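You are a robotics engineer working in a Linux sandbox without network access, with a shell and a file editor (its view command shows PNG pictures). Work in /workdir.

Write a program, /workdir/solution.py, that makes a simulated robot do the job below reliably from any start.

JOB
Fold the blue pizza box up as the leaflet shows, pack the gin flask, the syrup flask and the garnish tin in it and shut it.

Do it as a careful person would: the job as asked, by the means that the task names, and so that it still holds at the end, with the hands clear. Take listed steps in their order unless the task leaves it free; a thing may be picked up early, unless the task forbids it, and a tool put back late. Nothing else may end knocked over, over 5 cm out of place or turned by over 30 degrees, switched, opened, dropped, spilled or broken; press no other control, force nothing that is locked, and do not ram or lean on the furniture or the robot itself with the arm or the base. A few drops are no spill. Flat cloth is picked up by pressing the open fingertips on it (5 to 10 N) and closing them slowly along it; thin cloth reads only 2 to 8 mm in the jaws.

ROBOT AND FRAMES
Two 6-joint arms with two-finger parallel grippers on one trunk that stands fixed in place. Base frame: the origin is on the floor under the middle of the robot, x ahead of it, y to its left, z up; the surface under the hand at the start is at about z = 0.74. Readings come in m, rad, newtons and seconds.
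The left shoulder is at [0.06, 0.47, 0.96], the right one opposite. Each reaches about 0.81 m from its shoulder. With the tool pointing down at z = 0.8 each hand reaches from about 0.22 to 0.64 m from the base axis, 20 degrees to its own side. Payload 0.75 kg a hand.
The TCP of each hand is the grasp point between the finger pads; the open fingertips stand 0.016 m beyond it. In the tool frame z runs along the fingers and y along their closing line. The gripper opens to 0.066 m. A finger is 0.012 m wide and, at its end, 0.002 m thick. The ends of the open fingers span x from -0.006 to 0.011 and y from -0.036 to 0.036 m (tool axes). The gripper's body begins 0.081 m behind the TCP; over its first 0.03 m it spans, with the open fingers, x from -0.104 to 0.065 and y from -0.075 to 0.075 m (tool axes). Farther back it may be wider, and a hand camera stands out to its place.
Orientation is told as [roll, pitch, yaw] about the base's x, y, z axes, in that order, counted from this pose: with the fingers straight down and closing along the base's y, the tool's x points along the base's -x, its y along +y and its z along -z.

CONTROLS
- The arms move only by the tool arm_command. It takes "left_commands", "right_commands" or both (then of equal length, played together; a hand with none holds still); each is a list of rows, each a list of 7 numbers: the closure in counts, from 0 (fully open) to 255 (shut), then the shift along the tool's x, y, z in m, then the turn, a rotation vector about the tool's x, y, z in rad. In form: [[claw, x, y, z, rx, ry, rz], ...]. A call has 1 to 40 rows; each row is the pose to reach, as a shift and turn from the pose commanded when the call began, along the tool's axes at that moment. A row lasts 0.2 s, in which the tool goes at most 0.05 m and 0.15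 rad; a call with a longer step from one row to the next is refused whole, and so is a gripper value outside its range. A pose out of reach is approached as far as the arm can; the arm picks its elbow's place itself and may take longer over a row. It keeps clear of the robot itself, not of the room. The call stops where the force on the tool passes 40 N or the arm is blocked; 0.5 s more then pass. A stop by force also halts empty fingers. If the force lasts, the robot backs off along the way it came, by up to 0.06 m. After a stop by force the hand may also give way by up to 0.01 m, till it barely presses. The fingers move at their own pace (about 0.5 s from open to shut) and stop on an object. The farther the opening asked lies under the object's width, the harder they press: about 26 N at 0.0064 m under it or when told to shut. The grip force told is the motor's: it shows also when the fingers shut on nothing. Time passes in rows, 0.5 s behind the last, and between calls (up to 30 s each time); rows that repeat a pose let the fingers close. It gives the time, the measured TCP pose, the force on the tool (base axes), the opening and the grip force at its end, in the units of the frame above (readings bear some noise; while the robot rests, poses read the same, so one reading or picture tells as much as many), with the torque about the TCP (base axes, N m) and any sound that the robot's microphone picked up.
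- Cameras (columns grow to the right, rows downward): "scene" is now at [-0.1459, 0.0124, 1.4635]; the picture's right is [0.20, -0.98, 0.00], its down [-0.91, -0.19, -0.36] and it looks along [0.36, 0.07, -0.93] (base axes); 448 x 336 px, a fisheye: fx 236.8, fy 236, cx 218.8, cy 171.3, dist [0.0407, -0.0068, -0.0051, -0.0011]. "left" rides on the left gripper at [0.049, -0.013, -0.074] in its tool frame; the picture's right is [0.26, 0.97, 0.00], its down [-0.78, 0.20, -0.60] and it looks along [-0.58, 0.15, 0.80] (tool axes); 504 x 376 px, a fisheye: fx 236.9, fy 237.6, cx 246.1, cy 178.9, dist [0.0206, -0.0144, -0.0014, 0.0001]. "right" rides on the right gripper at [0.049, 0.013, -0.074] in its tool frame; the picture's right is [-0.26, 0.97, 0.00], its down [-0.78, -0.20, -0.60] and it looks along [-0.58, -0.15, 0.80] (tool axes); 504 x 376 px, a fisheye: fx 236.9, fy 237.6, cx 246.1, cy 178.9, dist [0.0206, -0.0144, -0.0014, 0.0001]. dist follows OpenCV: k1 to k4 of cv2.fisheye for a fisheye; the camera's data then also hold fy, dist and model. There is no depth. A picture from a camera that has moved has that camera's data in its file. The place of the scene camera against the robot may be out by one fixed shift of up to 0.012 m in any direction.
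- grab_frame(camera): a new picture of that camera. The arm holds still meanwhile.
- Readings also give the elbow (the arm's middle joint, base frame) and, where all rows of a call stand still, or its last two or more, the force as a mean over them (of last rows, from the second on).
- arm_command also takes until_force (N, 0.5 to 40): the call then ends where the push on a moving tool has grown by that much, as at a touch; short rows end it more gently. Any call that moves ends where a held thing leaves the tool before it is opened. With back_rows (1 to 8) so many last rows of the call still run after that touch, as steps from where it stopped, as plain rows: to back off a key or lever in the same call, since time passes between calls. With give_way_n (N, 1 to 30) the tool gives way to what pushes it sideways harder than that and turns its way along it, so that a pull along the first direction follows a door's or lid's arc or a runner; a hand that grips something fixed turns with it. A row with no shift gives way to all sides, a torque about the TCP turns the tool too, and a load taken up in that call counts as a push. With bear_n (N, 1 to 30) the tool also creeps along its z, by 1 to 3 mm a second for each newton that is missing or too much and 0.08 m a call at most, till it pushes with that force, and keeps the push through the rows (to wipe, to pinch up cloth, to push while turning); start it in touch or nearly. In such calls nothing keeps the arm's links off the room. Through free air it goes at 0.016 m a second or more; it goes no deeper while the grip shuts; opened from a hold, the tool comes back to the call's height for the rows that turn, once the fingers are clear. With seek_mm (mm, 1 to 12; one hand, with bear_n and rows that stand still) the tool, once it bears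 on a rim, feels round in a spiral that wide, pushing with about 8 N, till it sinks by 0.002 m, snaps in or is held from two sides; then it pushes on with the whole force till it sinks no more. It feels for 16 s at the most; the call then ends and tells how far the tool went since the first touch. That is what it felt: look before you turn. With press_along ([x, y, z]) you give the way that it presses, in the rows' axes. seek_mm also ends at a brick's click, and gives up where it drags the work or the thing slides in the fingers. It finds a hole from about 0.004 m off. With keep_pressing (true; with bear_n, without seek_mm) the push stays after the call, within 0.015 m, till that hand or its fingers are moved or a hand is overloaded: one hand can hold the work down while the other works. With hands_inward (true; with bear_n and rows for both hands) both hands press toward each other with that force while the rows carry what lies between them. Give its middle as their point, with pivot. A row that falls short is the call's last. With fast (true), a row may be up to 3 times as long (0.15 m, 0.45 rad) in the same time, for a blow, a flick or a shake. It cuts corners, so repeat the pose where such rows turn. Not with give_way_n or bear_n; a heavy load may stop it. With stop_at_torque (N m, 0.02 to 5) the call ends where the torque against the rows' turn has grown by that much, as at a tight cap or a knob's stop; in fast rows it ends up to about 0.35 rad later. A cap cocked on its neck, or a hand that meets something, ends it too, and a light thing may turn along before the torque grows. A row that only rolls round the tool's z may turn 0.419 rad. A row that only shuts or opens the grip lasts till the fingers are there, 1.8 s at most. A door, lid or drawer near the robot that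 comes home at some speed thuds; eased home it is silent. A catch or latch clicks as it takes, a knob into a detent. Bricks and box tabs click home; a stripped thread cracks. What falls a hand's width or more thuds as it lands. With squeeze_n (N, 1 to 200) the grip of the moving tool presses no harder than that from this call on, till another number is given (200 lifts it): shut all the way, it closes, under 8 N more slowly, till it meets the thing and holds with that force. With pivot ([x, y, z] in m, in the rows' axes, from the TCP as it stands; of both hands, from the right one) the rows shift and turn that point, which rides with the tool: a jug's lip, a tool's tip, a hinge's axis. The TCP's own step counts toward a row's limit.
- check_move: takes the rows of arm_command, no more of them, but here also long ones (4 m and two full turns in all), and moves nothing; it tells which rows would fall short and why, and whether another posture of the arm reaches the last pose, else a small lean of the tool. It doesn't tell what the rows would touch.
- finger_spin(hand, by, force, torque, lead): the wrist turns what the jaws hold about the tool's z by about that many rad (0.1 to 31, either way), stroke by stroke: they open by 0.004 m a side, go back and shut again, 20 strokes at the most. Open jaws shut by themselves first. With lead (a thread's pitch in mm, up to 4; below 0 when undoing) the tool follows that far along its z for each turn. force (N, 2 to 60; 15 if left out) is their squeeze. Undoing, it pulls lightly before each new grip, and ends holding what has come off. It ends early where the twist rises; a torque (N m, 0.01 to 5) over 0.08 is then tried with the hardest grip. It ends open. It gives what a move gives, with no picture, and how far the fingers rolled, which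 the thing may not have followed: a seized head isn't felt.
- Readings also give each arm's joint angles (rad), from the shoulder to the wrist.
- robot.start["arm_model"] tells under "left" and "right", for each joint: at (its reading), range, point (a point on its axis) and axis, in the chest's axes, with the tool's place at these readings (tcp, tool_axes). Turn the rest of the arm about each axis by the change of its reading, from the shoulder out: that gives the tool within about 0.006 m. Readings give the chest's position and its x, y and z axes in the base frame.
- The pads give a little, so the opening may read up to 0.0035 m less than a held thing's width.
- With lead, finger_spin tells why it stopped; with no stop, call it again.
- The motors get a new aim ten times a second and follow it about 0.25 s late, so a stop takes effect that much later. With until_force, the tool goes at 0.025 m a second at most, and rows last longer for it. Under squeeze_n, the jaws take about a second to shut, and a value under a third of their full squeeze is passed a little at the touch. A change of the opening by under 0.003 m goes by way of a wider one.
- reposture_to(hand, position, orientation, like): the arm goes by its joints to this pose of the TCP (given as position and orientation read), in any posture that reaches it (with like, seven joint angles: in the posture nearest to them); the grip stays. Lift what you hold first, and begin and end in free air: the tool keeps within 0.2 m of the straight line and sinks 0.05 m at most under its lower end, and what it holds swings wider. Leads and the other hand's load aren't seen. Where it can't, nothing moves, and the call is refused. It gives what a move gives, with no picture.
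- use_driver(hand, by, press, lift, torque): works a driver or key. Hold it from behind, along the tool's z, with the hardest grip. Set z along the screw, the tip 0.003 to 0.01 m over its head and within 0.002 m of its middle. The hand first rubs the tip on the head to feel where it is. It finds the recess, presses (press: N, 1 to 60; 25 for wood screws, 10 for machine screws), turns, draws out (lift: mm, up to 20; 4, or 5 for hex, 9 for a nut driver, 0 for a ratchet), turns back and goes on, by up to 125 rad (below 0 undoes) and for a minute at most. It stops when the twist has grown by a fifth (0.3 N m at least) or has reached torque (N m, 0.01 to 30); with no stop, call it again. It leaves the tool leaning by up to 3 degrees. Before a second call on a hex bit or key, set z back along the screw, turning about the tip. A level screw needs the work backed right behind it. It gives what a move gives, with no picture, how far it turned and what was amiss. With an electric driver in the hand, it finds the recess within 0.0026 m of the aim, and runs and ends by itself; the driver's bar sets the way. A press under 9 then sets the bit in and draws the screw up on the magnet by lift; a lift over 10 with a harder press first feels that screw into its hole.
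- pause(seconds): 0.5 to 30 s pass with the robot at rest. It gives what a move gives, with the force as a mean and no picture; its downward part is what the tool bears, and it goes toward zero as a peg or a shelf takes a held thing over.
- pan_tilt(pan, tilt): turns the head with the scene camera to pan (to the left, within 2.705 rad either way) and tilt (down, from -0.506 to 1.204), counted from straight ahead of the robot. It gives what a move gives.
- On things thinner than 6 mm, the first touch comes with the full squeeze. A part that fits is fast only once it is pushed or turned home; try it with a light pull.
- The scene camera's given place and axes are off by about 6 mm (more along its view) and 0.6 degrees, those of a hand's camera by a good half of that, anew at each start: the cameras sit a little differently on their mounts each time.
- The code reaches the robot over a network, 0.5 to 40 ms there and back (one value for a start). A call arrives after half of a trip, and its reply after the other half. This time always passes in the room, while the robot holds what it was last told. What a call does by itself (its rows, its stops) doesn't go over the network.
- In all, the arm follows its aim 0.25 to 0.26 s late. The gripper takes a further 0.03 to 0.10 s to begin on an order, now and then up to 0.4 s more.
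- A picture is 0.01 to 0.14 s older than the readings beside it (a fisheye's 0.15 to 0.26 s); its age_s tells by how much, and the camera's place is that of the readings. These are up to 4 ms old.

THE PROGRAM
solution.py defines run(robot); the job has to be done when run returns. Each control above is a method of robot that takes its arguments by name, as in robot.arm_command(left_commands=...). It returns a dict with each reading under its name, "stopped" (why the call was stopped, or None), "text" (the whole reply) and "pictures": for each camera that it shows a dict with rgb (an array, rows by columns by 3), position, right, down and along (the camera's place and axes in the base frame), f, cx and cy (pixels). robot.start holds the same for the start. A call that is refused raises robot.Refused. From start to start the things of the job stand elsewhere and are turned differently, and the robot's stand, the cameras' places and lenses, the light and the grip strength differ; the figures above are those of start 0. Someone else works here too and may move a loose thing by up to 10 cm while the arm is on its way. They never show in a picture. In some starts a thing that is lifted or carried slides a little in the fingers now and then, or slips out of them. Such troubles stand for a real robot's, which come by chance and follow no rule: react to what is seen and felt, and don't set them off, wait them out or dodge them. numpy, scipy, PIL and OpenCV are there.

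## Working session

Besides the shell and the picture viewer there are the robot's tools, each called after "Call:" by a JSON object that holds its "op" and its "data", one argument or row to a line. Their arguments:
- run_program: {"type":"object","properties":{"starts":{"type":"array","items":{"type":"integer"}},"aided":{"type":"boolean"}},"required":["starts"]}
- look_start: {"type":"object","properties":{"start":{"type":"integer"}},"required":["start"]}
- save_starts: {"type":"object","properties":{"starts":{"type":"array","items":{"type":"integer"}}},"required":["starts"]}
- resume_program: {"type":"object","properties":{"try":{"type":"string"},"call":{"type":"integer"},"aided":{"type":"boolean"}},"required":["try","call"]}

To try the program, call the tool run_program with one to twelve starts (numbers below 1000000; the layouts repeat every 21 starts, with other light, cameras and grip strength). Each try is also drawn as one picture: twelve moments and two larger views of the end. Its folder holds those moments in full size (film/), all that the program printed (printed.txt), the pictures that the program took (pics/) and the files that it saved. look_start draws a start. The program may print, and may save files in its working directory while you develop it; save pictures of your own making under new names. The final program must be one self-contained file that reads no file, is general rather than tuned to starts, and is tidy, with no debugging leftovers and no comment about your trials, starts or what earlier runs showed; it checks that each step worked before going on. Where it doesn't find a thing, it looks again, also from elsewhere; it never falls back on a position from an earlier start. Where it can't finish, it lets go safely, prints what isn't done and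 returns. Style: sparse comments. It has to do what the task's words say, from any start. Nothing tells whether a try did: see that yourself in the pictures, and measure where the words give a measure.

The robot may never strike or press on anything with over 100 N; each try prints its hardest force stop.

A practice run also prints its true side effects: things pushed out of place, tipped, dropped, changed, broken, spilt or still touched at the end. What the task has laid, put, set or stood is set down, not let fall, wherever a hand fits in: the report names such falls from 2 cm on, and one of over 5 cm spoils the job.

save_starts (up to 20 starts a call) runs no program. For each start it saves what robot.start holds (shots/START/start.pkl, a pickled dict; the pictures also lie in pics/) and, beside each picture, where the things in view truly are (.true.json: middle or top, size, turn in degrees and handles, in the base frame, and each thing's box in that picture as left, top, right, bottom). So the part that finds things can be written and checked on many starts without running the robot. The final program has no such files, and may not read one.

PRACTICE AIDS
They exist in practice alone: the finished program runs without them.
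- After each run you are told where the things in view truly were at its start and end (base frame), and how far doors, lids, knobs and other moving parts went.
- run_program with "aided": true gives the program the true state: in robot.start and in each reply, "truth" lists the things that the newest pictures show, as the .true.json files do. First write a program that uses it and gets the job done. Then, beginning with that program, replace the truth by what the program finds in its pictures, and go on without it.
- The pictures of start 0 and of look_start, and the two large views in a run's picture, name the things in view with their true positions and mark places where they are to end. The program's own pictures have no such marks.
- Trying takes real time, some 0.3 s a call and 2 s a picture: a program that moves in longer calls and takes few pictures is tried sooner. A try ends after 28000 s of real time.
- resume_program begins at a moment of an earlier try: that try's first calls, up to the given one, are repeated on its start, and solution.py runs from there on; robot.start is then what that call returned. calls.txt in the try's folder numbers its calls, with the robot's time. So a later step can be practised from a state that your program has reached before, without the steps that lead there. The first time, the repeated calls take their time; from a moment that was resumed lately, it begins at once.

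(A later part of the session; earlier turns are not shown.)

Call:
{"op": "run_program", "data": {
  "starts": [2024,2025,2026,2027,2028,2029,2030,2031,2032,2034,2039,2044]
}}

```text
start 2024: the program ran to its end; ended at 1122 s after 608 calls; force stops 0; side effects: none; picture: runs/101_start2024/film.png
truly, at the start (base frame, m): blue pizza box middle [0.457, -0.306, 0.741], turned 170.0 degrees; gin flask middle [0.511, -0.029, 0.751], turned 49.0 degrees; blue pizza box inside top [0.457, -0.307, 0.743], turned 170.0 degrees; syrup flask middle [0.479, 0.099, 0.751], turned 2.0 degrees; garnish tin middle [0.308, -0.048, 0.752], turned -178.0 degrees; blue pizza box back wall middle [0.435, -0.426, 0.741], turned to -0.0 degrees (shut 90.0, open 0.0); blue pizza box right back ear middle [0.32, -0.404, 0.741], turned to 0.0 degrees (shut 90.0, open 0.0); blue pizza box right side middle [0.342, -0.285, 0.741], turned to 0.0 degrees (shut 90.0, open 0.0); blue pizza box lid middle [0.414, -0.541, 0.741], turned to 0.0 degrees (shut 90.0, open 0.0); blue pizza box left back ear middle [0.55, -0.446, 0.741], turned to 0.0 degrees (shut 90.0, open 0.0); blue pizza box right lid wing middle [0.308, -0.525, 0.741], turned to 0.0 degrees (shut 90.0, open 0.0); blue pizza box left side middle [0.572, -0.327, 0.741], turned to 0.0 degrees (shut 90.0, open 0.0); blue pizza box left lid wing middle [0.519, -0.564, 0.741], turned to 0.0 degrees (shut 90.0, open 0.0); blue pizza box front wall middle [0.479, -0.185, 0.741], turned to -0.0 degrees (shut 90.0, open 0.0); blue pizza box right front ear middle [0.364, -0.164, 0.741], turned to -0.0 degrees (shut 90.0, open 0.0); blue pizza box inner wall middle [0.489, -0.129, 0.741], turned to 0.0 degrees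 (shut 90.0, open 0.0)
truly, at the end (base frame, m): blue pizza box middle [0.363, -0.033, 0.741], turned -179.0 degrees; blue pizza box inside top [0.363, -0.035, 0.743], turned -179.0 degrees; blue pizza box wall top middle [0.361, 0.061, 0.793], turned to 79.5 degrees (shut 90.0, open 0.0); blue pizza box front wall middle [0.361, 0.064, 0.767], turned to 89.5 degrees (shut 90.0, open 0.0); blue pizza box inner wall middle [0.361, 0.057, 0.769], turned to 99.6 degrees (shut 90.0, open 0.0); siphon spout middle [0.542, 0.33, 0.778], turned -90.0 degrees; blue pizza box back wall middle [0.364, -0.129, 0.767], turned to 90.5 degrees (shut 90.0, open 0.0)
truly, parts that move: blue pizza box back wall turns from 90 (shut) to 0 (open) degrees: -0 at the start, -2.8 to 90.6 on the way, 90.5 at the end; blue pizza box right back ear turns from 90 (shut) to 0 (open) degrees: 0 at the start, -70.9 to 156.2 on the way, 92.8 at the end; blue pizza box right side turns from 90 (shut) to 0 (open) degrees: 0 at the start, 0 to 158.7 on the way, 89.6 at the end; blue pizza box lid turns from 90 (shut) to 0 (open) degrees: 0 at the start, -5.6 to 91.6 on the way, 91.6 at the end; blue pizza box left back ear turns from 90 (shut) to 0 (open) degrees: 0 at the start, -75.3 to 154 on the way, 91.6 at the end; blue pizza box right lid wing turns from 90 (shut) to 0 (open) degrees: 0 at the start, 0 to 114.6 on the way, 87.9 at the end; blue pizza box left side turns from 90 (shut) to 0 (open) degrees: 0 at the start, 0 to 160 on the way, 89.7 at the end; blue pizza box left lid wing turns from 90 (shut) to 0 (open) degrees: 0 at the start, 0 to 106.8 on the way, 87.9 at the end
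Could not lay the blank ready this time: the left hand missed its hold.
The box is folded, packed and shut.

start 2025: the program ran to its end; ended at 1014 s after 540 calls; force stops 0; side effects: none; picture: runs/101_start2025/film.png
truly, at the start (base frame, m): blue pizza box middle [0.389, -0.175, 0.741], turned 158.0 degrees; gin flask middle [0.474, 0.203, 0.751], turned -139.0 degrees; blue pizza box inside top [0.388, -0.177, 0.743], turned 158.0 degrees; syrup flask middle [0.467, 0.075, 0.751], turned 1.0 degrees; garnish tin middle [0.337, 0.147, 0.752], turned 164.0 degrees; blue pizza box right side middle [0.28, -0.131, 0.741], turned to 0.0 degrees (shut 90.0, open 0.0); blue pizza box right front ear middle [0.327, -0.018, 0.741], turned to -0.0 degrees (shut 90.0, open 0.0); blue pizza box front wall middle [0.435, -0.062, 0.741], turned to -0.0 degrees (shut 90.0, open 0.0); blue pizza box inner wall middle [0.457, -0.009, 0.741], turned to 0.0 degrees (shut 90.0, open 0.0); blue pizza box wall top middle [0.446, -0.035, 0.741], turned to -0.0 degrees (shut 90.0, open 0.0); blue pizza box right back ear middle [0.235, -0.244, 0.741], turned to 0.0 degrees (shut 90.0, open 0.0); blue pizza box back wall middle [0.343, -0.289, 0.741], turned to -0.0 degrees (shut 90.0, open 0.0); blue pizza box left side middle [0.498, -0.219, 0.741], turned to 0.0 degrees (shut 90.0, open 0.0); blue pizza box left front ear middle [0.544, -0.106, 0.741], turned to -0.0 degrees (shut 90.0, open 0.0); siphon spout middle [0.492, 0.43, 0.778], turned -90.0 degrees; blue pizza box left back ear middle [0.452, -0.332, 0.741], turned to 0.0 degrees (shut 90.0, open 0.0)
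truly, at the end (base frame, m): blue pizza box middle [0.358, -0.035, 0.741], turned -177.0 degrees; blue pizza box inside top [0.358, -0.037, 0.743], turned -177.0 degrees; blue pizza box wall top middle [0.354, 0.059, 0.793], turned to 82.2 degrees (shut 90.0, open 0.0); blue pizza box front wall middle [0.353, 0.062, 0.767], turned to 89.5 degrees (shut 90.0, open 0.0); blue pizza box inner wall middle [0.354, 0.055, 0.768], turned to 96.9 degrees (shut 90.0, open 0.0); siphon spout middle [0.492, 0.43, 0.778], turned -90.0 degrees; riser tube middle [0.49, 0.53, 0.831], turned -90.0 degrees; blue pizza box back wall middle [0.362, -0.131, 0.767], turned to 90.5 degrees (shut 90.0, open 0.0); soda charger middle [0.49, 0.48, 0.778], turned -90.0 degrees
truly, parts that move: blue pizza box right side turns from 90 (shut) to 0 (open) degrees: 0 at the start, 0 to 159 on the way, 90.2 at the end; blue pizza box right front ear turns from 90 (shut) to 0 (open) degrees: -0 at the start, -71.9 to 146.8 on the way, 89.6 at the end; blue pizza box front wall turns from 90 (shut) to 0 (open) degrees: -0 at the start, -5.7 to 90.5 on the way, 89.5 at the end; blue pizza box inner wall turns from 90 (shut) to 0 (open) degrees: 0 at the start, 0 to 109.2 on the way, 96.9 at the end; blue pizza box wall top turns from 90 (shut) to 0 (open) degrees: -0 at the start, -0 to 98.5 on the way, 82.2 at the end; blue pizza box right back ear turns from 90 (shut) to 0 (open) degrees: 0 at the start, -71.8 to 154.3 on the way, 91.7 at the end; blue pizza box back wall turns from 90 (shut) to 0 (open) degrees: -0 at the start, -2.7 to 90.6 on the way, 90.5 at the end; blue pizza box left side turns from 90 (shut) to 0 (open) degrees: 0 at the start, 0 to 160 on the way, 89.9 at the end
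The box is folded, packed and shut.

start 2026: the program ran to its end; ended at 1115 s after 627 calls; force stops 0; side effects: none; picture: runs/101_start2026/film.png
truly, at the start (base frame, m): blue pizza box middle [0.33, -0.143, 0.741], turned 175.0 degrees; gin flask middle [0.379, 0.106, 0.751], turned 73.0 degrees; blue pizza box inside top [0.329, -0.145, 0.743], turned 175.0 degrees; syrup flask middle [0.369, 0.23, 0.751], turned 65.0 degrees; garnish tin middle [0.486, 0.151, 0.752], turned -104.0 degrees; blue pizza box left side middle [0.446, -0.154, 0.741], turned to 0.0 degrees (shut 90.0, open 0.0); blue pizza box back wall middle [0.318, -0.265, 0.741], turned to -0.0 degrees (shut 90.0, open 0.0); blue pizza box left back ear middle [0.434, -0.275, 0.741], turned to 0.0 degrees (shut 90.0, open 0.0); blue pizza box inner wall middle [0.347, 0.036, 0.741], turned to 0.0 degrees (shut 90.0, open 0.0); blue pizza box front wall middle [0.341, -0.021, 0.741], turned to -0.0 degrees (shut 90.0, open 0.0); blue pizza box left front ear middle [0.458, -0.032, 0.741], turned to -0.0 degrees (shut 90.0, open 0.0); blue pizza box wall top middle [0.344, 0.007, 0.741], turned to -0.0 degrees (shut 90.0, open 0.0); blue pizza box right side middle [0.213, -0.132, 0.741], turned to 0.0 degrees (shut 90.0, open 0.0); blue pizza box right front ear middle [0.225, -0.01, 0.741], turned to -0.0 degrees (shut 90.0, open 0.0); blue pizza box right back ear middle [0.202, -0.253, 0.741], turned to 0.0 degrees (shut 90.0, open 0.0); blue pizza box lid middle [0.307, -0.381, 0.741], turned to 0.0 degrees (shut 90.0, open 0.0)
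truly, at the end (base frame, m): blue pizza box middle [0.359, -0.036, 0.741], turned -179.0 degrees; blue pizza box inside top [0.359, -0.038, 0.743], turned -179.0 degrees; blue pizza box wall top middle [0.358, 0.058, 0.793], turned to 82.9 degrees (shut 90.0, open 0.0); blue pizza box front wall middle [0.358, 0.061, 0.767], turned to 89.5 degrees (shut 90.0, open 0.0); blue pizza box inner wall middle [0.358, 0.054, 0.768], turned to 96.2 degrees (shut 90.0, open 0.0); blue pizza box back wall middle [0.36, -0.132, 0.767], turned to 90.5 degrees (shut 90.0, open 0.0); siphon spout middle [0.492, 0.48, 0.778], turned -90.0 degrees
truly, parts that move: blue pizza box left side turns from 90 (shut) to 0 (open) degrees: 0 at the start, 0 to 159.9 on the way, 90.3 at the end; blue pizza box back wall turns from 90 (shut) to 0 (open) degrees: -0 at the start, -2.9 to 90.6 on the way, 90.5 at the end; blue pizza box left back ear turns from 90 (shut) to 0 (open) degrees: 0 at the start, -74.8 to 155.2 on the way, 92.3 at the end; blue pizza box inner wall turns from 90 (shut) to 0 (open) degrees: 0 at the start, 0 to 108.7 on the way, 96.2 at the end; blue pizza box front wall turns from 90 (shut) to 0 (open) degrees: -0 at the start, -4.2 to 90.5 on the way, 89.5 at the end; blue pizza box left front ear turns from 90 (shut) to 0 (open) degrees: -0 at the start, -74.8 to 138.8 on the way, 89.6 at the end; blue pizza box wall top turns from 90 (shut) to 0 (open) degrees: -0 at the start, -0.2 to 97.7 on the way, 82.9 at the end; blue pizza box right side turns from 90 (shut) to 0 (open) degrees: 0 at the start, 0 to 158.6 on the way, 91.2 at the end
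The box is folded, packed and shut.

start 2027: the program ran to its end; ended at 1043 s after 539 calls; force stops 0; side effects: none; picture: runs/101_start2027/film.png
truly, at the start (base frame, m): blue pizza box middle [0.444, -0.298, 0.741], turned 177.0 degrees; gin flask middle [0.377, 0.083, 0.751], turned 84.0 degrees; blue pizza box inside top [0.444, -0.3, 0.743], turned 177.0 degrees; syrup flask middle [0.424, -0.012, 0.751], turned -96.0 degrees; garnish tin middle [0.594, 0.079, 0.752], turned 70.0 degrees; blue pizza box right front ear middle [0.333, -0.17, 0.741], turned to -0.0 degrees (shut 90.0, open 0.0); blue pizza box right side middle [0.327, -0.292, 0.741], turned to 0.0 degrees (shut 90.0, open 0.0); blue pizza box front wall middle [0.45, -0.176, 0.741], turned to -0.0 degrees (shut 90.0, open 0.0); blue pizza box wall top middle [0.452, -0.147, 0.741], turned to -0.0 degrees (shut 90.0, open 0.0); blue pizza box inner wall middle [0.453, -0.119, 0.741], turned to 0.0 degrees (shut 90.0, open 0.0); blue pizza box right back ear middle [0.321, -0.414, 0.741], turned to 0.0 degrees (shut 90.0, open 0.0); blue pizza box back wall middle [0.438, -0.42, 0.741], turned to -0.0 degrees (shut 90.0, open 0.0); blue pizza box left front ear middle [0.567, -0.181, 0.741], turned to -0.0 degrees (shut 90.0, open 0.0); blue pizza box left side middle [0.561, -0.304, 0.741], turned to 0.0 degrees (shut 90.0, open 0.0); blue pizza box left back ear middle [0.555, -0.425, 0.741], turned to 0.0 degrees (shut 90.0, open 0.0); blue pizza box right lid wing middle [0.325, -0.535, 0.741], turned to 0.0 degrees (shut 90.0, open 0.0)
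truly, at the end (base frame, m): blue pizza box middle [0.364, -0.028, 0.741], turned 180.0 degrees; blue pizza box inside top [0.364, -0.03, 0.743], turned 180.0 degrees; blue pizza box wall top middle [0.364, 0.065, 0.793], turned to 82.0 degrees (shut 90.0, open 0.0); blue pizza box front wall middle [0.364, 0.068, 0.767], turned to 89.5 degrees (shut 90.0, open 0.0); blue pizza box inner wall middle [0.364, 0.061, 0.768], turned to 97.1 degrees (shut 90.0, open 0.0); riser tube middle [0.59, 0.43, 0.831], turned -90.0 degrees; blue pizza box back wall middle [0.364, -0.125, 0.767], turned to 90.5 degrees (shut 90.0, open 0.0); blue pizza box lid middle [0.364, -0.033, 0.789], turned to 91.6 degrees (shut 90.0, open 0.0); blue pizza box right side middle [0.273, -0.028, 0.767], turned to 89.9 degrees (shut 90.0, open 0.0); blue pizza box right lid wing middle [0.276, -0.03, 0.769], turned to 88.0 degrees (shut 90.0, open 0.0)
truly, parts that move: blue pizza box right front ear turns from 90 (shut) to 0 (open) degrees: -0 at the start, -64.5 to 145.6 on the way, 89.6 at the end; blue pizza box right side turns from 90 (shut) to 0 (open) degrees: 0 at the start, -0.1 to 156.8 on the way, 89.9 at the end; blue pizza box front wall turns from 90 (shut) to 0 (open) degrees: -0 at the start, -2.7 to 90.5 on the way, 89.5 at the end; blue pizza box wall top turns from 90 (shut) to 0 (open) degrees: -0 at the start, -0.1 to 98.5 on the way, 82 at the end; blue pizza box inner wall turns from 90 (shut) to 0 (open) degrees: 0 at the start, 0 to 109.2 on the way, 97.1 at the end; blue pizza box right back ear turns from 90 (shut) to 0 (open) degrees: 0 at the start, -64.4 to 153.9 on the way, 91.5 at the end; blue pizza box back wall turns from 90 (shut) to 0 (open) degrees: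 -0 at the start, -2.7 to 90.6 on the way, 90.5 at the end; blue pizza box left front ear turns from 90 (shut) to 0 (open) degrees: -0 at the start, -73.8 to 137.6 on the way, 89.6 at the end
The box is folded, packed and shut.

start 2028: the program ran to its end; ended at 1005 s after 525 calls; force stops 0; side effects: none; picture: runs/101_start2028/film.png
truly, at the start (base frame, m): blue pizza box middle [0.321, -0.162, 0.741], turned 170.0 degrees; gin flask middle [0.354, 0.23, 0.751], turned 14.0 degrees; blue pizza box inside top [0.32, -0.164, 0.743], turned 170.0 degrees; syrup flask middle [0.596, 0.126, 0.751], turned 80.0 degrees; garnish tin middle [0.452, 0.112, 0.752], turned 22.0 degrees; blue pizza box front wall middle [0.342, -0.041, 0.741], turned to -0.0 degrees (shut 90.0, open 0.0); blue pizza box wall top middle [0.347, -0.013, 0.741], turned to -0.0 degrees (shut 90.0, open 0.0); blue pizza box left side middle [0.436, -0.182, 0.741], turned to 0.0 degrees (shut 90.0, open 0.0); blue pizza box right side middle [0.205, -0.142, 0.741], turned to -0.0 degrees (shut 90.0, open 0.0); blue pizza box inner wall middle [0.352, 0.015, 0.741], turned to 0.0 degrees (shut 90.0, open 0.0); blue pizza box left front ear middle [0.457, -0.062, 0.741], turned to -0.0 degrees (shut 90.0, open 0.0); blue pizza box right front ear middle [0.227, -0.021, 0.741], turned to -0.0 degrees (shut 90.0, open 0.0); blue pizza box back wall middle [0.299, -0.282, 0.741], turned to -0.0 degrees (shut 90.0, open 0.0); blue pizza box left back ear middle [0.415, -0.302, 0.741], turned to 0.0 degrees (shut 90.0, open 0.0); blue pizza box right back ear middle [0.184, -0.262, 0.741], turned to 0.0 degrees (shut 90.0, open 0.0); blue pizza box lid middle [0.279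, -0.398, 0.741], turned to 0.0 degrees (shut 90.0, open 0.0)
truly, at the end (base frame, m): blue pizza box middle [0.369, -0.029, 0.741], turned -178.0 degrees; blue pizza box inside top [0.369, -0.031, 0.743], turned -178.0 degrees; blue pizza box wall top middle [0.366, 0.064, 0.793], turned to 80.3 degrees (shut 90.0, open 0.0); blue pizza box front wall middle [0.366, 0.068, 0.767], turned to 89.5 degrees (shut 90.0, open 0.0); blue pizza box inner wall middle [0.366, 0.061, 0.769], turned to 98.7 degrees (shut 90.0, open 0.0); siphon spout middle [0.492, 0.48, 0.778], turned -90.0 degrees; blue pizza box back wall middle [0.372, -0.125, 0.767], turned to 90.5 degrees (shut 90.0, open 0.0)
truly, parts that move: blue pizza box front wall turns from 90 (shut) to 0 (open) degrees: -0 at the start, -5.8 to 90.5 on the way, 89.5 at the end; blue pizza box wall top turns from 90 (shut) to 0 (open) degrees: -0 at the start, -0.2 to 98.3 on the way, 80.3 at the end; blue pizza box left side turns from 90 (shut) to 0 (open) degrees: 0 at the start, 0 to 160 on the way, 89.6 at the end; blue pizza box right side turns from 90 (shut) to 0 (open) degrees: -0 at the start, -0 to 158.9 on the way, 89.6 at the end; blue pizza box inner wall turns from 90 (shut) to 0 (open) degrees: 0 at the start, 0 to 109.6 on the way, 98.7 at the end; blue pizza box left front ear turns from 90 (shut) to 0 (open) degrees: -0 at the start, -75.3 to 138.6 on the way, 89.6 at the end; blue pizza box right front ear turns from 90 (shut) to 0 (open) degrees: -0 at the start, -71.5 to 145.7 on the way, 89.6 at the end; blue pizza box back wall turns from 90 (shut) to 0 (open) degrees: -0 at the start, -2.8 to 90.6 on the way, 90.5 at the end
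The box is folded, packed and shut.

start 2029: the program ran to its end; ended at 1103 s after 584 calls; force stops 0; side effects: none; picture: runs/101_start2029/film.png
truly, at the start (base frame, m): blue pizza box middle [0.391, -0.181, 0.741], turned 166.0 degrees; gin flask middle [0.504, 0.051, 0.751], turned 31.0 degrees; blue pizza box inside top [0.39, -0.183, 0.743], turned 166.0 degrees; syrup flask middle [0.32, 0.194, 0.751], turned -33.0 degrees; garnish tin middle [0.415, 0.151, 0.752], turned -163.0 degrees; blue pizza box right side middle [0.277, -0.153, 0.741], turned to 0.0 degrees (shut 90.0, open 0.0); blue pizza box right back ear middle [0.248, -0.271, 0.741], turned to 0.0 degrees (shut 90.0, open 0.0); blue pizza box right front ear middle [0.307, -0.034, 0.741], turned to -0.0 degrees (shut 90.0, open 0.0); blue pizza box back wall middle [0.361, -0.3, 0.741], turned to -0.0 degrees (shut 90.0, open 0.0); blue pizza box front wall middle [0.42, -0.063, 0.741], turned to -0.0 degrees (shut 90.0, open 0.0); blue pizza box wall top middle [0.427, -0.034, 0.741], turned to -0.0 degrees (shut 90.0, open 0.0); blue pizza box left side middle [0.505, -0.21, 0.741], turned to 0.0 degrees (shut 90.0, open 0.0); blue pizza box inner wall middle [0.434, -0.007, 0.741], turned to 0.0 degrees (shut 90.0, open 0.0); blue pizza box left back ear middle [0.475, -0.328, 0.741], turned to 0.0 degrees (shut 90.0, open 0.0); blue pizza box left front ear middle [0.534, -0.091, 0.741], turned to -0.0 degrees (shut 90.0, open 0.0); blue pizza box right lid wing middle [0.228, -0.391, 0.741], turned to 0.0 degrees (shut 90.0, open 0.0)
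truly, at the end (base frame, m): blue pizza box middle [0.37, -0.035, 0.741], turned -179.0 degrees; blue pizza box inside top [0.37, -0.037, 0.743], turned -179.0 degrees; blue pizza box wall top middle [0.368, 0.058, 0.793], turned to 83.5 degrees (shut 90.0, open 0.0); blue pizza box front wall middle [0.368, 0.062, 0.767], turned to 89.5 degrees (shut 90.0, open 0.0); blue pizza box inner wall middle [0.368, 0.055, 0.768], turned to 95.7 degrees (shut 90.0, open 0.0); siphon spout middle [0.492, 0.43, 0.778], turned -90.0 degrees; riser tube middle [0.49, 0.53, 0.831], turned -90.0 degrees; soda charger middle [0.49, 0.48, 0.778], turned -90.0 degrees
truly, parts that move: blue pizza box right side turns from 90 (shut) to 0 (open) degrees: 0 at the start, 0 to 158 on the way, 89.6 at the end; blue pizza box right back ear turns from 90 (shut) to 0 (open) degrees: 0 at the start, -68.6 to 154 on the way, 91.7 at the end; blue pizza box right front ear turns from 90 (shut) to 0 (open) degrees: -0 at the start, -68.7 to 143.2 on the way, 89.6 at the end; blue pizza box back wall turns from 90 (shut) to 0 (open) degrees: -0 at the start, -2.6 to 90.6 on the way, 90.5 at the end; blue pizza box front wall turns from 90 (shut) to 0 (open) degrees: -0 at the start, -3.7 to 90.5 on the way, 89.5 at the end; blue pizza box wall top turns from 90 (shut) to 0 (open) degrees: -0 at the start, -0.2 to 98.1 on the way, 83.5 at the end; blue pizza box left side turns from 90 (shut) to 0 (open) degrees: 0 at the start, 0 to 160.2 on the way, 90 at the end; blue pizza box inner wall turns from 90 (shut) to 0 (open) degrees: 0 at the start, 0 to 109.3 on the way, 95.7 at the end
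Could not pack the syrup flask this time: the syrup flask slipped from the fingers.
Could not shut the lid this time: the flap stands on the wall.
The box is folded, packed and shut.

start 2030: the program ran to its end; ended at 996 s after 509 calls; force stops 0; side effects: none; picture: runs/101_start2030/film.png
truly, at the start (base frame, m): blue pizza box middle [0.26, -0.151, 0.741], turned -179.0 degrees; gin flask middle [0.426, 0.145, 0.751], turned 151.0 degrees; blue pizza box inside top [0.26, -0.153, 0.743], turned -179.0 degrees; syrup flask middle [0.318, 0.132, 0.751], turned -113.0 degrees; garnish tin middle [0.373, 0.241, 0.752], turned 81.0 degrees; blue pizza box left side middle [0.377, -0.149, 0.741], turned to 0.0 degrees (shut 90.0, open 0.0); blue pizza box left back ear middle [0.379, -0.271, 0.741], turned to 0.0 degrees (shut 90.0, open 0.0); blue pizza box back wall middle [0.262, -0.273, 0.741], turned to -0.0 degrees (shut 90.0, open 0.0); blue pizza box left front ear middle [0.375, -0.027, 0.741], turned to -0.0 degrees (shut 90.0, open 0.0); leaflet middle [0.654, -0.206, 0.873], turned -100.0 degrees; blue pizza box front wall middle [0.258, -0.029, 0.741], turned to -0.0 degrees (shut 90.0, open 0.0); blue pizza box left lid wing middle [0.372, -0.392, 0.741], turned to 0.0 degrees (shut 90.0, open 0.0); blue pizza box inner wall middle [0.257, 0.028, 0.741], turned to 0.0 degrees (shut 90.0, open 0.0); blue pizza box wall top middle [0.257, 0.0, 0.741], turned to -0.0 degrees (shut 90.0, open 0.0); blue pizza box lid middle [0.264, -0.39, 0.741], turned to 0.0 degrees (shut 90.0, open 0.0); blue pizza box right side middle [0.143, -0.153, 0.741], turned to -0.0 degrees (shut 90.0, open 0.0)
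truly, at the end (base frame, m): blue pizza box middle [0.356, -0.037, 0.741], turned -178.0 degrees; blue pizza box inside top [0.357, -0.039, 0.743], turned -178.0 degrees; blue pizza box wall top middle [0.354, 0.056, 0.793], turned to 81.2 degrees (shut 90.0, open 0.0); siphon spout middle [0.442, 0.43, 0.778], turned -90.0 degrees; riser tube middle [0.44, 0.53, 0.831], turned -90.0 degrees; blue pizza box front wall middle [0.354, 0.06, 0.767], turned to 89.5 degrees (shut 90.0, open 0.0); blue pizza box inner wall middle [0.354, 0.053, 0.768], turned to 97.9 degrees (shut 90.0, open 0.0); soda charger middle [0.44, 0.48, 0.778], turned -90.0 degrees; drying block middle [0.44, 0.48, 0.76], turned -90.0 degrees; blue pizza box back wall middle [0.359, -0.133, 0.767], turned to 90.5 degrees (shut 90.0, open 0.0)
truly, parts that move: blue pizza box left side turns from 90 (shut) to 0 (open) degrees: 0 at the start, 0 to 159.7 on the way, 90.8 at the end; blue pizza box left back ear turns from 90 (shut) to 0 (open) degrees: 0 at the start, -74 to 155.8 on the way, 92.6 at the end; blue pizza box back wall turns from 90 (shut) to 0 (open) degrees: -0 at the start, -2.5 to 90.6 on the way, 90.5 at the end; blue pizza box left front ear turns from 90 (shut) to 0 (open) degrees: -0 at the start, -74.1 to 139 on the way, 89.6 at the end; blue pizza box front wall turns from 90 (shut) to 0 (open) degrees: -0 at the start, -2.2 to 90.5 on the way, 89.5 at the end; blue pizza box left lid wing turns from 90 (shut) to 0 (open) degrees: 0 at the start, 0 to 117.4 on the way, 88.1 at the end; blue pizza box inner wall turns from 90 (shut) to 0 (open) degrees: 0 at the start, 0 to 110.7 on the way, 97.9 at the end; blue pizza box wall top turns from 90 (shut) to 0 (open) degrees: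 -0 at the start, -0.1 to 97.8 on the way, 81.2 at the end
The box is folded, packed and shut.

start 2031: the program ran to its end; ended at 675 s after 467 calls; force stops 3, the hardest at 40 N; side effects: none; picture: runs/101_start2031/film.png
truly, at the start (base frame, m): blue pizza box middle [0.363, -0.332, 0.741], turned 174.0 degrees; gin flask middle [0.411, 0.114, 0.751], turned 103.0 degrees; blue pizza box inside top [0.363, -0.334, 0.743], turned 174.0 degrees; syrup flask middle [0.588, -0.061, 0.751], turned -165.0 degrees; garnish tin middle [0.412, -0.07, 0.752], turned -99.0 degrees; neck sleeve middle [0.49, 0.71, 0.768], turned -90.0 degrees; riser tube middle [0.49, 0.43, 0.831], turned -90.0 degrees; siphon foot middle [0.55, 0.58, 0.751], turned -90.0 degrees; blue pizza box left side middle [0.48, -0.345, 0.741], turned to 0.0 degrees (shut 90.0, open 0.0); blue pizza box front wall middle [0.376, -0.211, 0.741], turned to -0.0 degrees (shut 90.0, open 0.0); blue pizza box left front ear middle [0.492, -0.223, 0.741], turned to -0.0 degrees (shut 90.0, open 0.0); blue pizza box back wall middle [0.351, -0.454, 0.741], turned to -0.0 degrees (shut 90.0, open 0.0); blue pizza box left back ear middle [0.467, -0.466, 0.741], turned to 0.0 degrees (shut 90.0, open 0.0); blue pizza box wall top middle [0.379, -0.182, 0.741], turned to -0.0 degrees (shut 90.0, open 0.0); blue pizza box right side middle [0.247, -0.32, 0.741], turned to 0.0 degrees (shut 90.0, open 0.0); soda charger middle [0.49, 0.38, 0.778], turned -90.0 degrees
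truly, at the end (base frame, m): blue pizza box middle [0.36, -0.142, 0.741], turned 171.0 degrees; gin flask middle [0.406, 0.138, 0.751], turned 88.0 degrees; blue pizza box inside top [0.36, -0.144, 0.743], turned 171.0 degrees; syrup flask middle [0.531, 0.137, 0.751], turned -93.0 degrees; garnish tin middle [0.268, 0.119, 0.752], turned -71.0 degrees; blue pizza box right lid wing middle [0.215, -0.365, 0.742], turned to 0.2 degrees (shut 90.0, open 0.0); blue pizza box lid flap middle [0.304, -0.489, 0.741], turned to 0.0 degrees (shut 90.0, open 0.0); blue pizza box lid middle [0.322, -0.378, 0.741], turned to 0.0 degrees (shut 90.0, open 0.0); riser tube middle [0.49, 0.43, 0.831], turned -90.0 degrees; blue pizza box left lid wing middle [0.427, -0.399, 0.742], turned to 0.0 degrees (shut 90.0, open 0.0); blue pizza box right back ear middle [0.225, -0.244, 0.742], turned to 0.4 degrees (shut 90.0, open 0.0); blue pizza box back wall middle [0.34, -0.263, 0.741], turned to -0.0 degrees (shut 90.0, open 0.0); siphon spout middle [0.492, 0.33, 0.778], turned -90.0 degrees; blue pizza box left back ear middle [0.454, -0.281, 0.751], turned to 0.2 degrees (shut 90.0, open 0.0); drying block middle [0.49, 0.38, 0.76], turned -90.0 degrees; blue pizza box inner wall middle [0.388, 0.035, 0.742], turned to -0.0 degrees (shut 90.0, open 0.0)
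truly, parts that move: blue pizza box left side turns from 90 (shut) to 0 (open) degrees: 0 at the start, -0.4 to 44.1 on the way, 22 at the end; blue pizza box front wall turns from 90 (shut) to 0 (open) degrees: -0 at the start, -0 to 0.5 on the way, 0 at the end; blue pizza box left front ear turns from 90 (shut) to 0 (open) degrees: -0 at the start, -0 to -0 on the way, -0 at the end; blue pizza box back wall turns from 90 (shut) to 0 (open) degrees: -0 at the start, -0 to 0.2 on the way, -0 at the end; blue pizza box left back ear turns from 90 (shut) to 0 (open) degrees: 0 at the start, 0 to 0.3 on the way, 0.2 at the end; blue pizza box wall top turns from 90 (shut) to 0 (open) degrees: -0 at the start, -0.1 to -0 on the way, -0.1 at the end; blue pizza box right side turns from 90 (shut) to 0 (open) degrees: 0 at the start, 0 to 0.7 on the way, 0.7 at the end; blue pizza box inner wall turns from 90 (shut) to 0 (open) degrees: 0 at the start, 0 to 0 on the way, -0 at the end
Could not lay the blank ready this time: the syrup flask slipped from the fingers.
Could not lay the blank ready this time: stopped in row 5 (right hand): the force on the tool passed its limit at 40 N (the readings are from after the stop); the commanded pose is now the measured one.
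Could not crease the near side this time: the right hand missed its hold.
Could not crease the near side this time: the right hand missed its hold.
Could not crease the near side this time: the right hand missed its hold.
Could not crease the near side this time: the right hand missed its hold.
Could not crease the near side this time: the right hand missed its hold.
Could not crease the near side this time: the right hand missed its hold.
Could not crease the near side this time: the right hand missed its hold.
Could not crease the near side this time: the right hand missed its hold.
Not done: crease the near side, fold up the near side, turn the ears in, crease the front wall, roll the front wall over, click the tabs home, fold up the back wall, fold the far wing, fold the near wing, fold the flap, set the flap, pack the gin flask, pack the syrup flask, pack the garnish tin, keep the items clear of the flap, tuck the wings in, shut the lid (the right hand missed its hold).

start 2032: the program ran to its end; ended at 1084 s after 582 calls; force stops 0; side effects: none; picture: runs/101_start2032/film.png
truly, at the start (base frame, m): blue pizza box middle [0.457, -0.232, 0.741], turned -180.0 degrees; gin flask middle [0.314, -0.01, 0.751], turned -29.0 degrees; blue pizza box inside top [0.457, -0.234, 0.743], turned -180.0 degrees; syrup flask middle [0.356, 0.116, 0.751], turned 93.0 degrees; garnish tin middle [0.57, 0.122, 0.752], turned -143.0 degrees; blue pizza box right side middle [0.339, -0.233, 0.741], turned to 0.0 degrees (shut 90.0, open 0.0); blue pizza box right front ear middle [0.339, -0.11, 0.741], turned to -0.0 degrees (shut 90.0, open 0.0); blue pizza box front wall middle [0.456, -0.11, 0.741], turned to -0.0 degrees (shut 90.0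, open 0.0); blue pizza box wall top middle [0.456, -0.081, 0.741], turned to -0.0 degrees (shut 90.0, open 0.0); blue pizza box inner wall middle [0.456, -0.053, 0.741], turned to 0.0 degrees (shut 90.0, open 0.0); blue pizza box right back ear middle [0.34, -0.355, 0.741], turned to 0.0 degrees (shut 90.0, open 0.0); blue pizza box back wall middle [0.457, -0.355, 0.741], turned to -0.0 degrees (shut 90.0, open 0.0); blue pizza box left side middle [0.574, -0.232, 0.741], turned to 0.0 degrees (shut 90.0, open 0.0); blue pizza box left front ear middle [0.573, -0.109, 0.741], turned to -0.0 degrees (shut 90.0, open 0.0); blue pizza box left back ear middle [0.574, -0.354, 0.741], turned to 0.0 degrees (shut 90.0, open 0.0); blue pizza box right lid wing middle [0.351, -0.476, 0.741], turned to 0.0 degrees (shut 90.0, open 0.0)
truly, at the end (base frame, m): blue pizza box middle [0.363, -0.035, 0.741], turned 178.0 degrees; blue pizza box inside top [0.363, -0.037, 0.743], turned 178.0 degrees; blue pizza box wall top middle [0.366, 0.058, 0.793], turned to 82.2 degrees (shut 90.0, open 0.0); blue pizza box front wall middle [0.366, 0.062, 0.767], turned to 89.5 degrees (shut 90.0, open 0.0); blue pizza box inner wall middle [0.366, 0.055, 0.768], turned to 96.9 degrees (shut 90.0, open 0.0); riser tube middle [0.54, 0.48, 0.831], turned -90.0 degrees; siphon spout middle [0.542, 0.38, 0.778], turned -90.0 degrees; blue pizza box back wall middle [0.359, -0.131, 0.767], turned to 90.5 degrees (shut 90.0, open 0.0)
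truly, parts that move: blue pizza box right side turns from 90 (shut) to 0 (open) degrees: 0 at the start, 0 to 155.8 on the way, 89.7 at the end; blue pizza box right front ear turns from 90 (shut) to 0 (open) degrees: -0 at the start, -61.5 to 142.8 on the way, 89.6 at the end; blue pizza box front wall turns from 90 (shut) to 0 (open) degrees: -0 at the start, -3.9 to 90.6 on the way, 89.5 at the end; blue pizza box wall top turns from 90 (shut) to 0 (open) degrees: -0 at the start, -0.2 to 98.2 on the way, 82.2 at the end; blue pizza box inner wall turns from 90 (shut) to 0 (open) degrees: 0 at the start, 0 to 109.7 on the way, 96.9 at the end; blue pizza box right back ear turns from 90 (shut) to 0 (open) degrees: 0 at the start, -61.5 to 154.9 on the way, 91.9 at the end; blue pizza box back wall turns from 90 (shut) to 0 (open) degrees: -0 at the start, -2.6 to 90.6 on the way, 90.5 at the end; blue pizza box left side turns from 90 (shut) to 0 (open) degrees: 0 at the start, 0 to 159.6 on the way, 89.8 at the end
The box is folded, packed and shut.

start 2034: the program ran to its end; ended at 1114 s after 585 calls; force stops 0; side effects: none; picture: runs/101_start2034/film.png
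truly, at the start (base frame, m): blue pizza box middle [0.359, -0.283, 0.741], turned 143.0 degrees; gin flask middle [0.335, -0.041, 0.751], turned 72.0 degrees; blue pizza box inside top [0.358, -0.285, 0.743], turned 143.0 degrees; syrup flask middle [0.375, 0.103, 0.751], turned 160.0 degrees; garnish tin middle [0.591, -0.045, 0.752], turned -87.0 degrees; blue pizza box right front ear middle [0.34, -0.115, 0.741], turned to -0.0 degrees (shut 90.0, open 0.0); blue pizza box left side middle [0.452, -0.355, 0.741], turned to 0.0 degrees (shut 90.0, open 0.0); blue pizza box inner wall middle [0.468, -0.141, 0.741], turned to -0.0 degrees (shut 90.0, open 0.0); blue pizza box back wall middle [0.284, -0.38, 0.741], turned to -0.0 degrees (shut 90.0, open 0.0); blue pizza box left back ear middle [0.377, -0.451, 0.741], turned to 0.0 degrees (shut 90.0, open 0.0); blue pizza box wall top middle [0.451, -0.164, 0.741], turned to -0.0 degrees (shut 90.0, open 0.0); blue pizza box front wall middle [0.433, -0.186, 0.741], turned to -0.0 degrees (shut 90.0, open 0.0); blue pizza box left front ear middle [0.526, -0.258, 0.741], turned to -0.0 degrees (shut 90.0, open 0.0); blue pizza box right side middle [0.266, -0.212, 0.741], turned to 0.0 degrees (shut 90.0, open 0.0); blue pizza box right back ear middle [0.192, -0.309, 0.741], turned to 0.0 degrees (shut 90.0, open 0.0); blue pizza box lid middle [0.213, -0.473, 0.741], turned to 0.0 degrees (shut 90.0, open 0.0)
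truly, at the end (base frame, m): blue pizza box middle [0.375, -0.037, 0.741], turned -178.0 degrees; blue pizza box inside top [0.375, -0.039, 0.743], turned -178.0 degrees; riser tube middle [0.49, 0.43, 0.831], turned -90.0 degrees; blue pizza box wall top middle [0.372, 0.057, 0.793], turned to 80.8 degrees (shut 90.0, open 0.0); siphon spout middle [0.492, 0.33, 0.778], turned -90.0 degrees; soda charger middle [0.49, 0.38, 0.778], turned -90.0 degrees; blue pizza box front wall middle [0.371, 0.06, 0.767], turned to 89.5 degrees (shut 90.0, open 0.0); blue pizza box inner wall middle [0.372, 0.053, 0.768], turned to 98.3 degrees (shut 90.0, open 0.0); drying block middle [0.49, 0.38, 0.76], turned -90.0 degrees; blue pizza box back wall middle [0.378, -0.133, 0.767], turned to 90.5 degrees (shut 90.0, open 0.0)
truly, parts that move: blue pizza box right front ear turns from 90 (shut) to 0 (open) degrees: -0 at the start, -51.2 to 144.5 on the way, 89.6 at the end; blue pizza box left side turns from 90 (shut) to 0 (open) degrees: 0 at the start, 0 to 160 on the way, 89.9 at the end; blue pizza box inner wall turns from 90 (shut) to 0 (open) degrees: -0 at the start, -0 to 110 on the way, 98.3 at the end; blue pizza box back wall turns from 90 (shut) to 0 (open) degrees: -0 at the start, -2.7 to 90.6 on the way, 90.5 at the end; blue pizza box left back ear turns from 90 (shut) to 0 (open) degrees: 0 at the start, -74.9 to 155.2 on the way, 92.3 at the end; blue pizza box wall top turns from 90 (shut) to 0 (open) degrees: -0 at the start, -0.2 to 98.3 on the way, 80.8 at the end; blue pizza box front wall turns from 90 (shut) to 0 (open) degrees: -0 at the start, -2.3 to 90.5 on the way, 89.5 at the end; blue pizza box left front ear turns from 90 (shut) to 0 (open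) degrees: -0 at the start, -75 to 145.2 on the way, 89.6 at the end
The box is folded, packed and shut.

start 2039: the program ran to its end; ended at 1108 s after 594 calls; force stops 4, the hardest at 40 N; side effects: none; picture: runs/101_start2039/film.png
truly, at the start (base frame, m): blue pizza box middle [0.329, -0.241, 0.741], turned 172.0 degrees; gin flask middle [0.393, 0.144, 0.751], turned 102.0 degrees; blue pizza box inside top [0.329, -0.242, 0.743], turned 172.0 degrees; syrup flask middle [0.372, 0.036, 0.751], turned 99.0 degrees; garnish tin middle [0.528, 0.018, 0.752], turned -57.0 degrees; blue pizza box inner wall middle [0.354, -0.063, 0.741], turned to 0.0 degrees (shut 90.0, open 0.0); blue pizza box wall top middle [0.35, -0.091, 0.741], turned to -0.0 degrees (shut 90.0, open 0.0); blue pizza box front wall middle [0.346, -0.12, 0.741], turned to -0.0 degrees (shut 90.0, open 0.0); blue pizza box back wall middle [0.312, -0.362, 0.741], turned to -0.0 degrees (shut 90.0, open 0.0); blue pizza box right front ear middle [0.23, -0.103, 0.741], turned to -0.0 degrees (shut 90.0, open 0.0); blue pizza box right side middle [0.213, -0.224, 0.741], turned to 0.0 degrees (shut 90.0, open 0.0); blue pizza box left side middle [0.445, -0.257, 0.741], turned to 0.0 degrees (shut 90.0, open 0.0); blue pizza box left front ear middle [0.462, -0.136, 0.741], turned to -0.0 degrees (shut 90.0, open 0.0); blue pizza box right back ear middle [0.196, -0.345, 0.741], turned to 0.0 degrees (shut 90.0, open 0.0); blue pizza box left back ear middle [0.427, -0.378, 0.741], turned to 0.0 degrees (shut 90.0, open 0.0); blue pizza box lid middle [0.295, -0.478, 0.741], turned to 0.0 degrees (shut 90.0, open 0.0)
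truly, at the end (base frame, m): blue pizza box middle [0.359, -0.038, 0.741], turned 177.0 degrees; blue pizza box inside top [0.359, -0.039, 0.743], turned 177.0 degrees; riser tube middle [0.49, 0.48, 0.831], turned -90.0 degrees; blue pizza box wall top middle [0.364, 0.056, 0.793], turned to 81.2 degrees (shut 90.0, open 0.0); siphon spout middle [0.492, 0.38, 0.778], turned -90.0 degrees; blue pizza box front wall middle [0.364, 0.059, 0.767], turned to 89.5 degrees (shut 90.0, open 0.0); blue pizza box inner wall middle [0.363, 0.052, 0.768], turned to 97.9 degrees (shut 90.0, open 0.0); soda charger middle [0.49, 0.43, 0.778], turned -90.0 degrees; drying block middle [0.49, 0.43, 0.76], turned -90.0 degrees; blue pizza box back wall middle [0.353, -0.134, 0.767], turned to 90.5 degrees (shut 90.0, open 0.0)
truly, parts that move: blue pizza box inner wall turns from 90 (shut) to 0 (open) degrees: 0 at the start, 0 to 109.8 on the way, 97.9 at the end; blue pizza box wall top turns from 90 (shut) to 0 (open) degrees: -0 at the start, -0.2 to 98 on the way, 81.2 at the end; blue pizza box front wall turns from 90 (shut) to 0 (open) degrees: -0 at the start, -3.7 to 90.6 on the way, 89.5 at the end; blue pizza box back wall turns from 90 (shut) to 0 (open) degrees: -0 at the start, -2.7 to 90.6 on the way, 90.5 at the end; blue pizza box right front ear turns from 90 (shut) to 0 (open) degrees: -0 at the start, -72.2 to 142.7 on the way, 89.6 at the end; blue pizza box right side turns from 90 (shut) to 0 (open) degrees: 0 at the start, 0 to 159.1 on the way, 91.3 at the end; blue pizza box left side turns from 90 (shut) to 0 (open) degrees: 0 at the start, 0 to 159.7 on the way, 90.1 at the end; blue pizza box left front ear turns from 90 (shut) to 0 (open) degrees: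 -0 at the start, -73.9 to 143.9 on the way, 89.6 at the end
The box is folded, packed and shut.

start 2044: the program ran to its end; ended at 1126 s after 598 calls; force stops 0; side effects: none; picture: runs/101_start2044/film.png
truly, at the start (base frame, m): blue pizza box middle [0.445, -0.097, 0.741], turned -167.0 degrees; gin flask middle [0.304, 0.135, 0.751], turned 140.0 degrees; blue pizza box inside top [0.445, -0.099, 0.743], turned -167.0 degrees; syrup flask middle [0.336, 0.238, 0.751], turned 76.0 degrees; garnish tin middle [0.448, 0.203, 0.752], turned 19.0 degrees; blue pizza box right side middle [0.331, -0.124, 0.741], turned to 0.0 degrees (shut 90.0, open 0.0); blue pizza box inner wall middle [0.404, 0.077, 0.741], turned to 0.0 degrees (shut 90.0, open 0.0); blue pizza box right front ear middle [0.303, -0.005, 0.741], turned to -0.0 degrees (shut 90.0, open 0.0); blue pizza box wall top middle [0.411, 0.05, 0.741], turned to -0.0 degrees (shut 90.0, open 0.0); blue pizza box right back ear middle [0.359, -0.243, 0.741], turned to 0.0 degrees (shut 90.0, open 0.0); blue pizza box front wall middle [0.417, 0.022, 0.741], turned to -0.0 degrees (shut 90.0, open 0.0); blue pizza box back wall middle [0.473, -0.217, 0.741], turned to -0.0 degrees (shut 90.0, open 0.0); blue pizza box left front ear middle [0.531, 0.048, 0.741], turned to -0.0 degrees (shut 90.0, open 0.0); siphon spout middle [0.492, 0.48, 0.778], turned -90.0 degrees; blue pizza box left side middle [0.559, -0.071, 0.741], turned to 0.0 degrees (shut 90.0, open 0.0); blue pizza box right lid wing middle [0.396, -0.358, 0.741], turned to 0.0 degrees (shut 90.0, open 0.0)
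truly, at the end (base frame, m): blue pizza box middle [0.359, -0.043, 0.741], turned -176.0 degrees; blue pizza box inside top [0.359, -0.044, 0.743], turned -176.0 degrees; blue pizza box wall top middle [0.353, 0.051, 0.793], turned to 81.9 degrees (shut 90.0, open 0.0); blue pizza box front wall middle [0.352, 0.054, 0.767], turned to 89.5 degrees (shut 90.0, open 0.0); blue pizza box inner wall middle [0.353, 0.047, 0.768], turned to 97.3 degrees (shut 90.0, open 0.0); siphon spout middle [0.492, 0.48, 0.778], turned -90.0 degrees; blue pizza box back wall middle [0.365, -0.139, 0.767], turned to 90.5 degrees (shut 90.0, open 0.0)
truly, parts that move: blue pizza box right side turns from 90 (shut) to 0 (open) degrees: 0 at the start, 0 to 158.9 on the way, 90 at the end; blue pizza box inner wall turns from 90 (shut) to 0 (open) degrees: 0 at the start, 0 to 109.2 on the way, 97.3 at the end; blue pizza box right front ear turns from 90 (shut) to 0 (open) degrees: -0 at the start, -71.6 to 143.9 on the way, 89.6 at the end; blue pizza box wall top turns from 90 (shut) to 0 (open) degrees: -0 at the start, -0.2 to 98.4 on the way, 81.9 at the end; blue pizza box right back ear turns from 90 (shut) to 0 (open) degrees: 0 at the start, -71.6 to 155.9 on the way, 91.6 at the end; blue pizza box front wall turns from 90 (shut) to 0 (open) degrees: -0 at the start, -5.3 to 90.5 on the way, 89.5 at the end; blue pizza box back wall turns from 90 (shut) to 0 (open) degrees: -0 at the start, -2.8 to 90.6 on the way, 90.5 at the end; blue pizza box left front ear turns from 90 (shut) to 0 (open) degrees: -0 at the start, -75.6 to 143.8 on the way, 89.6 at the end
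The box is folded, packed and shut.
```

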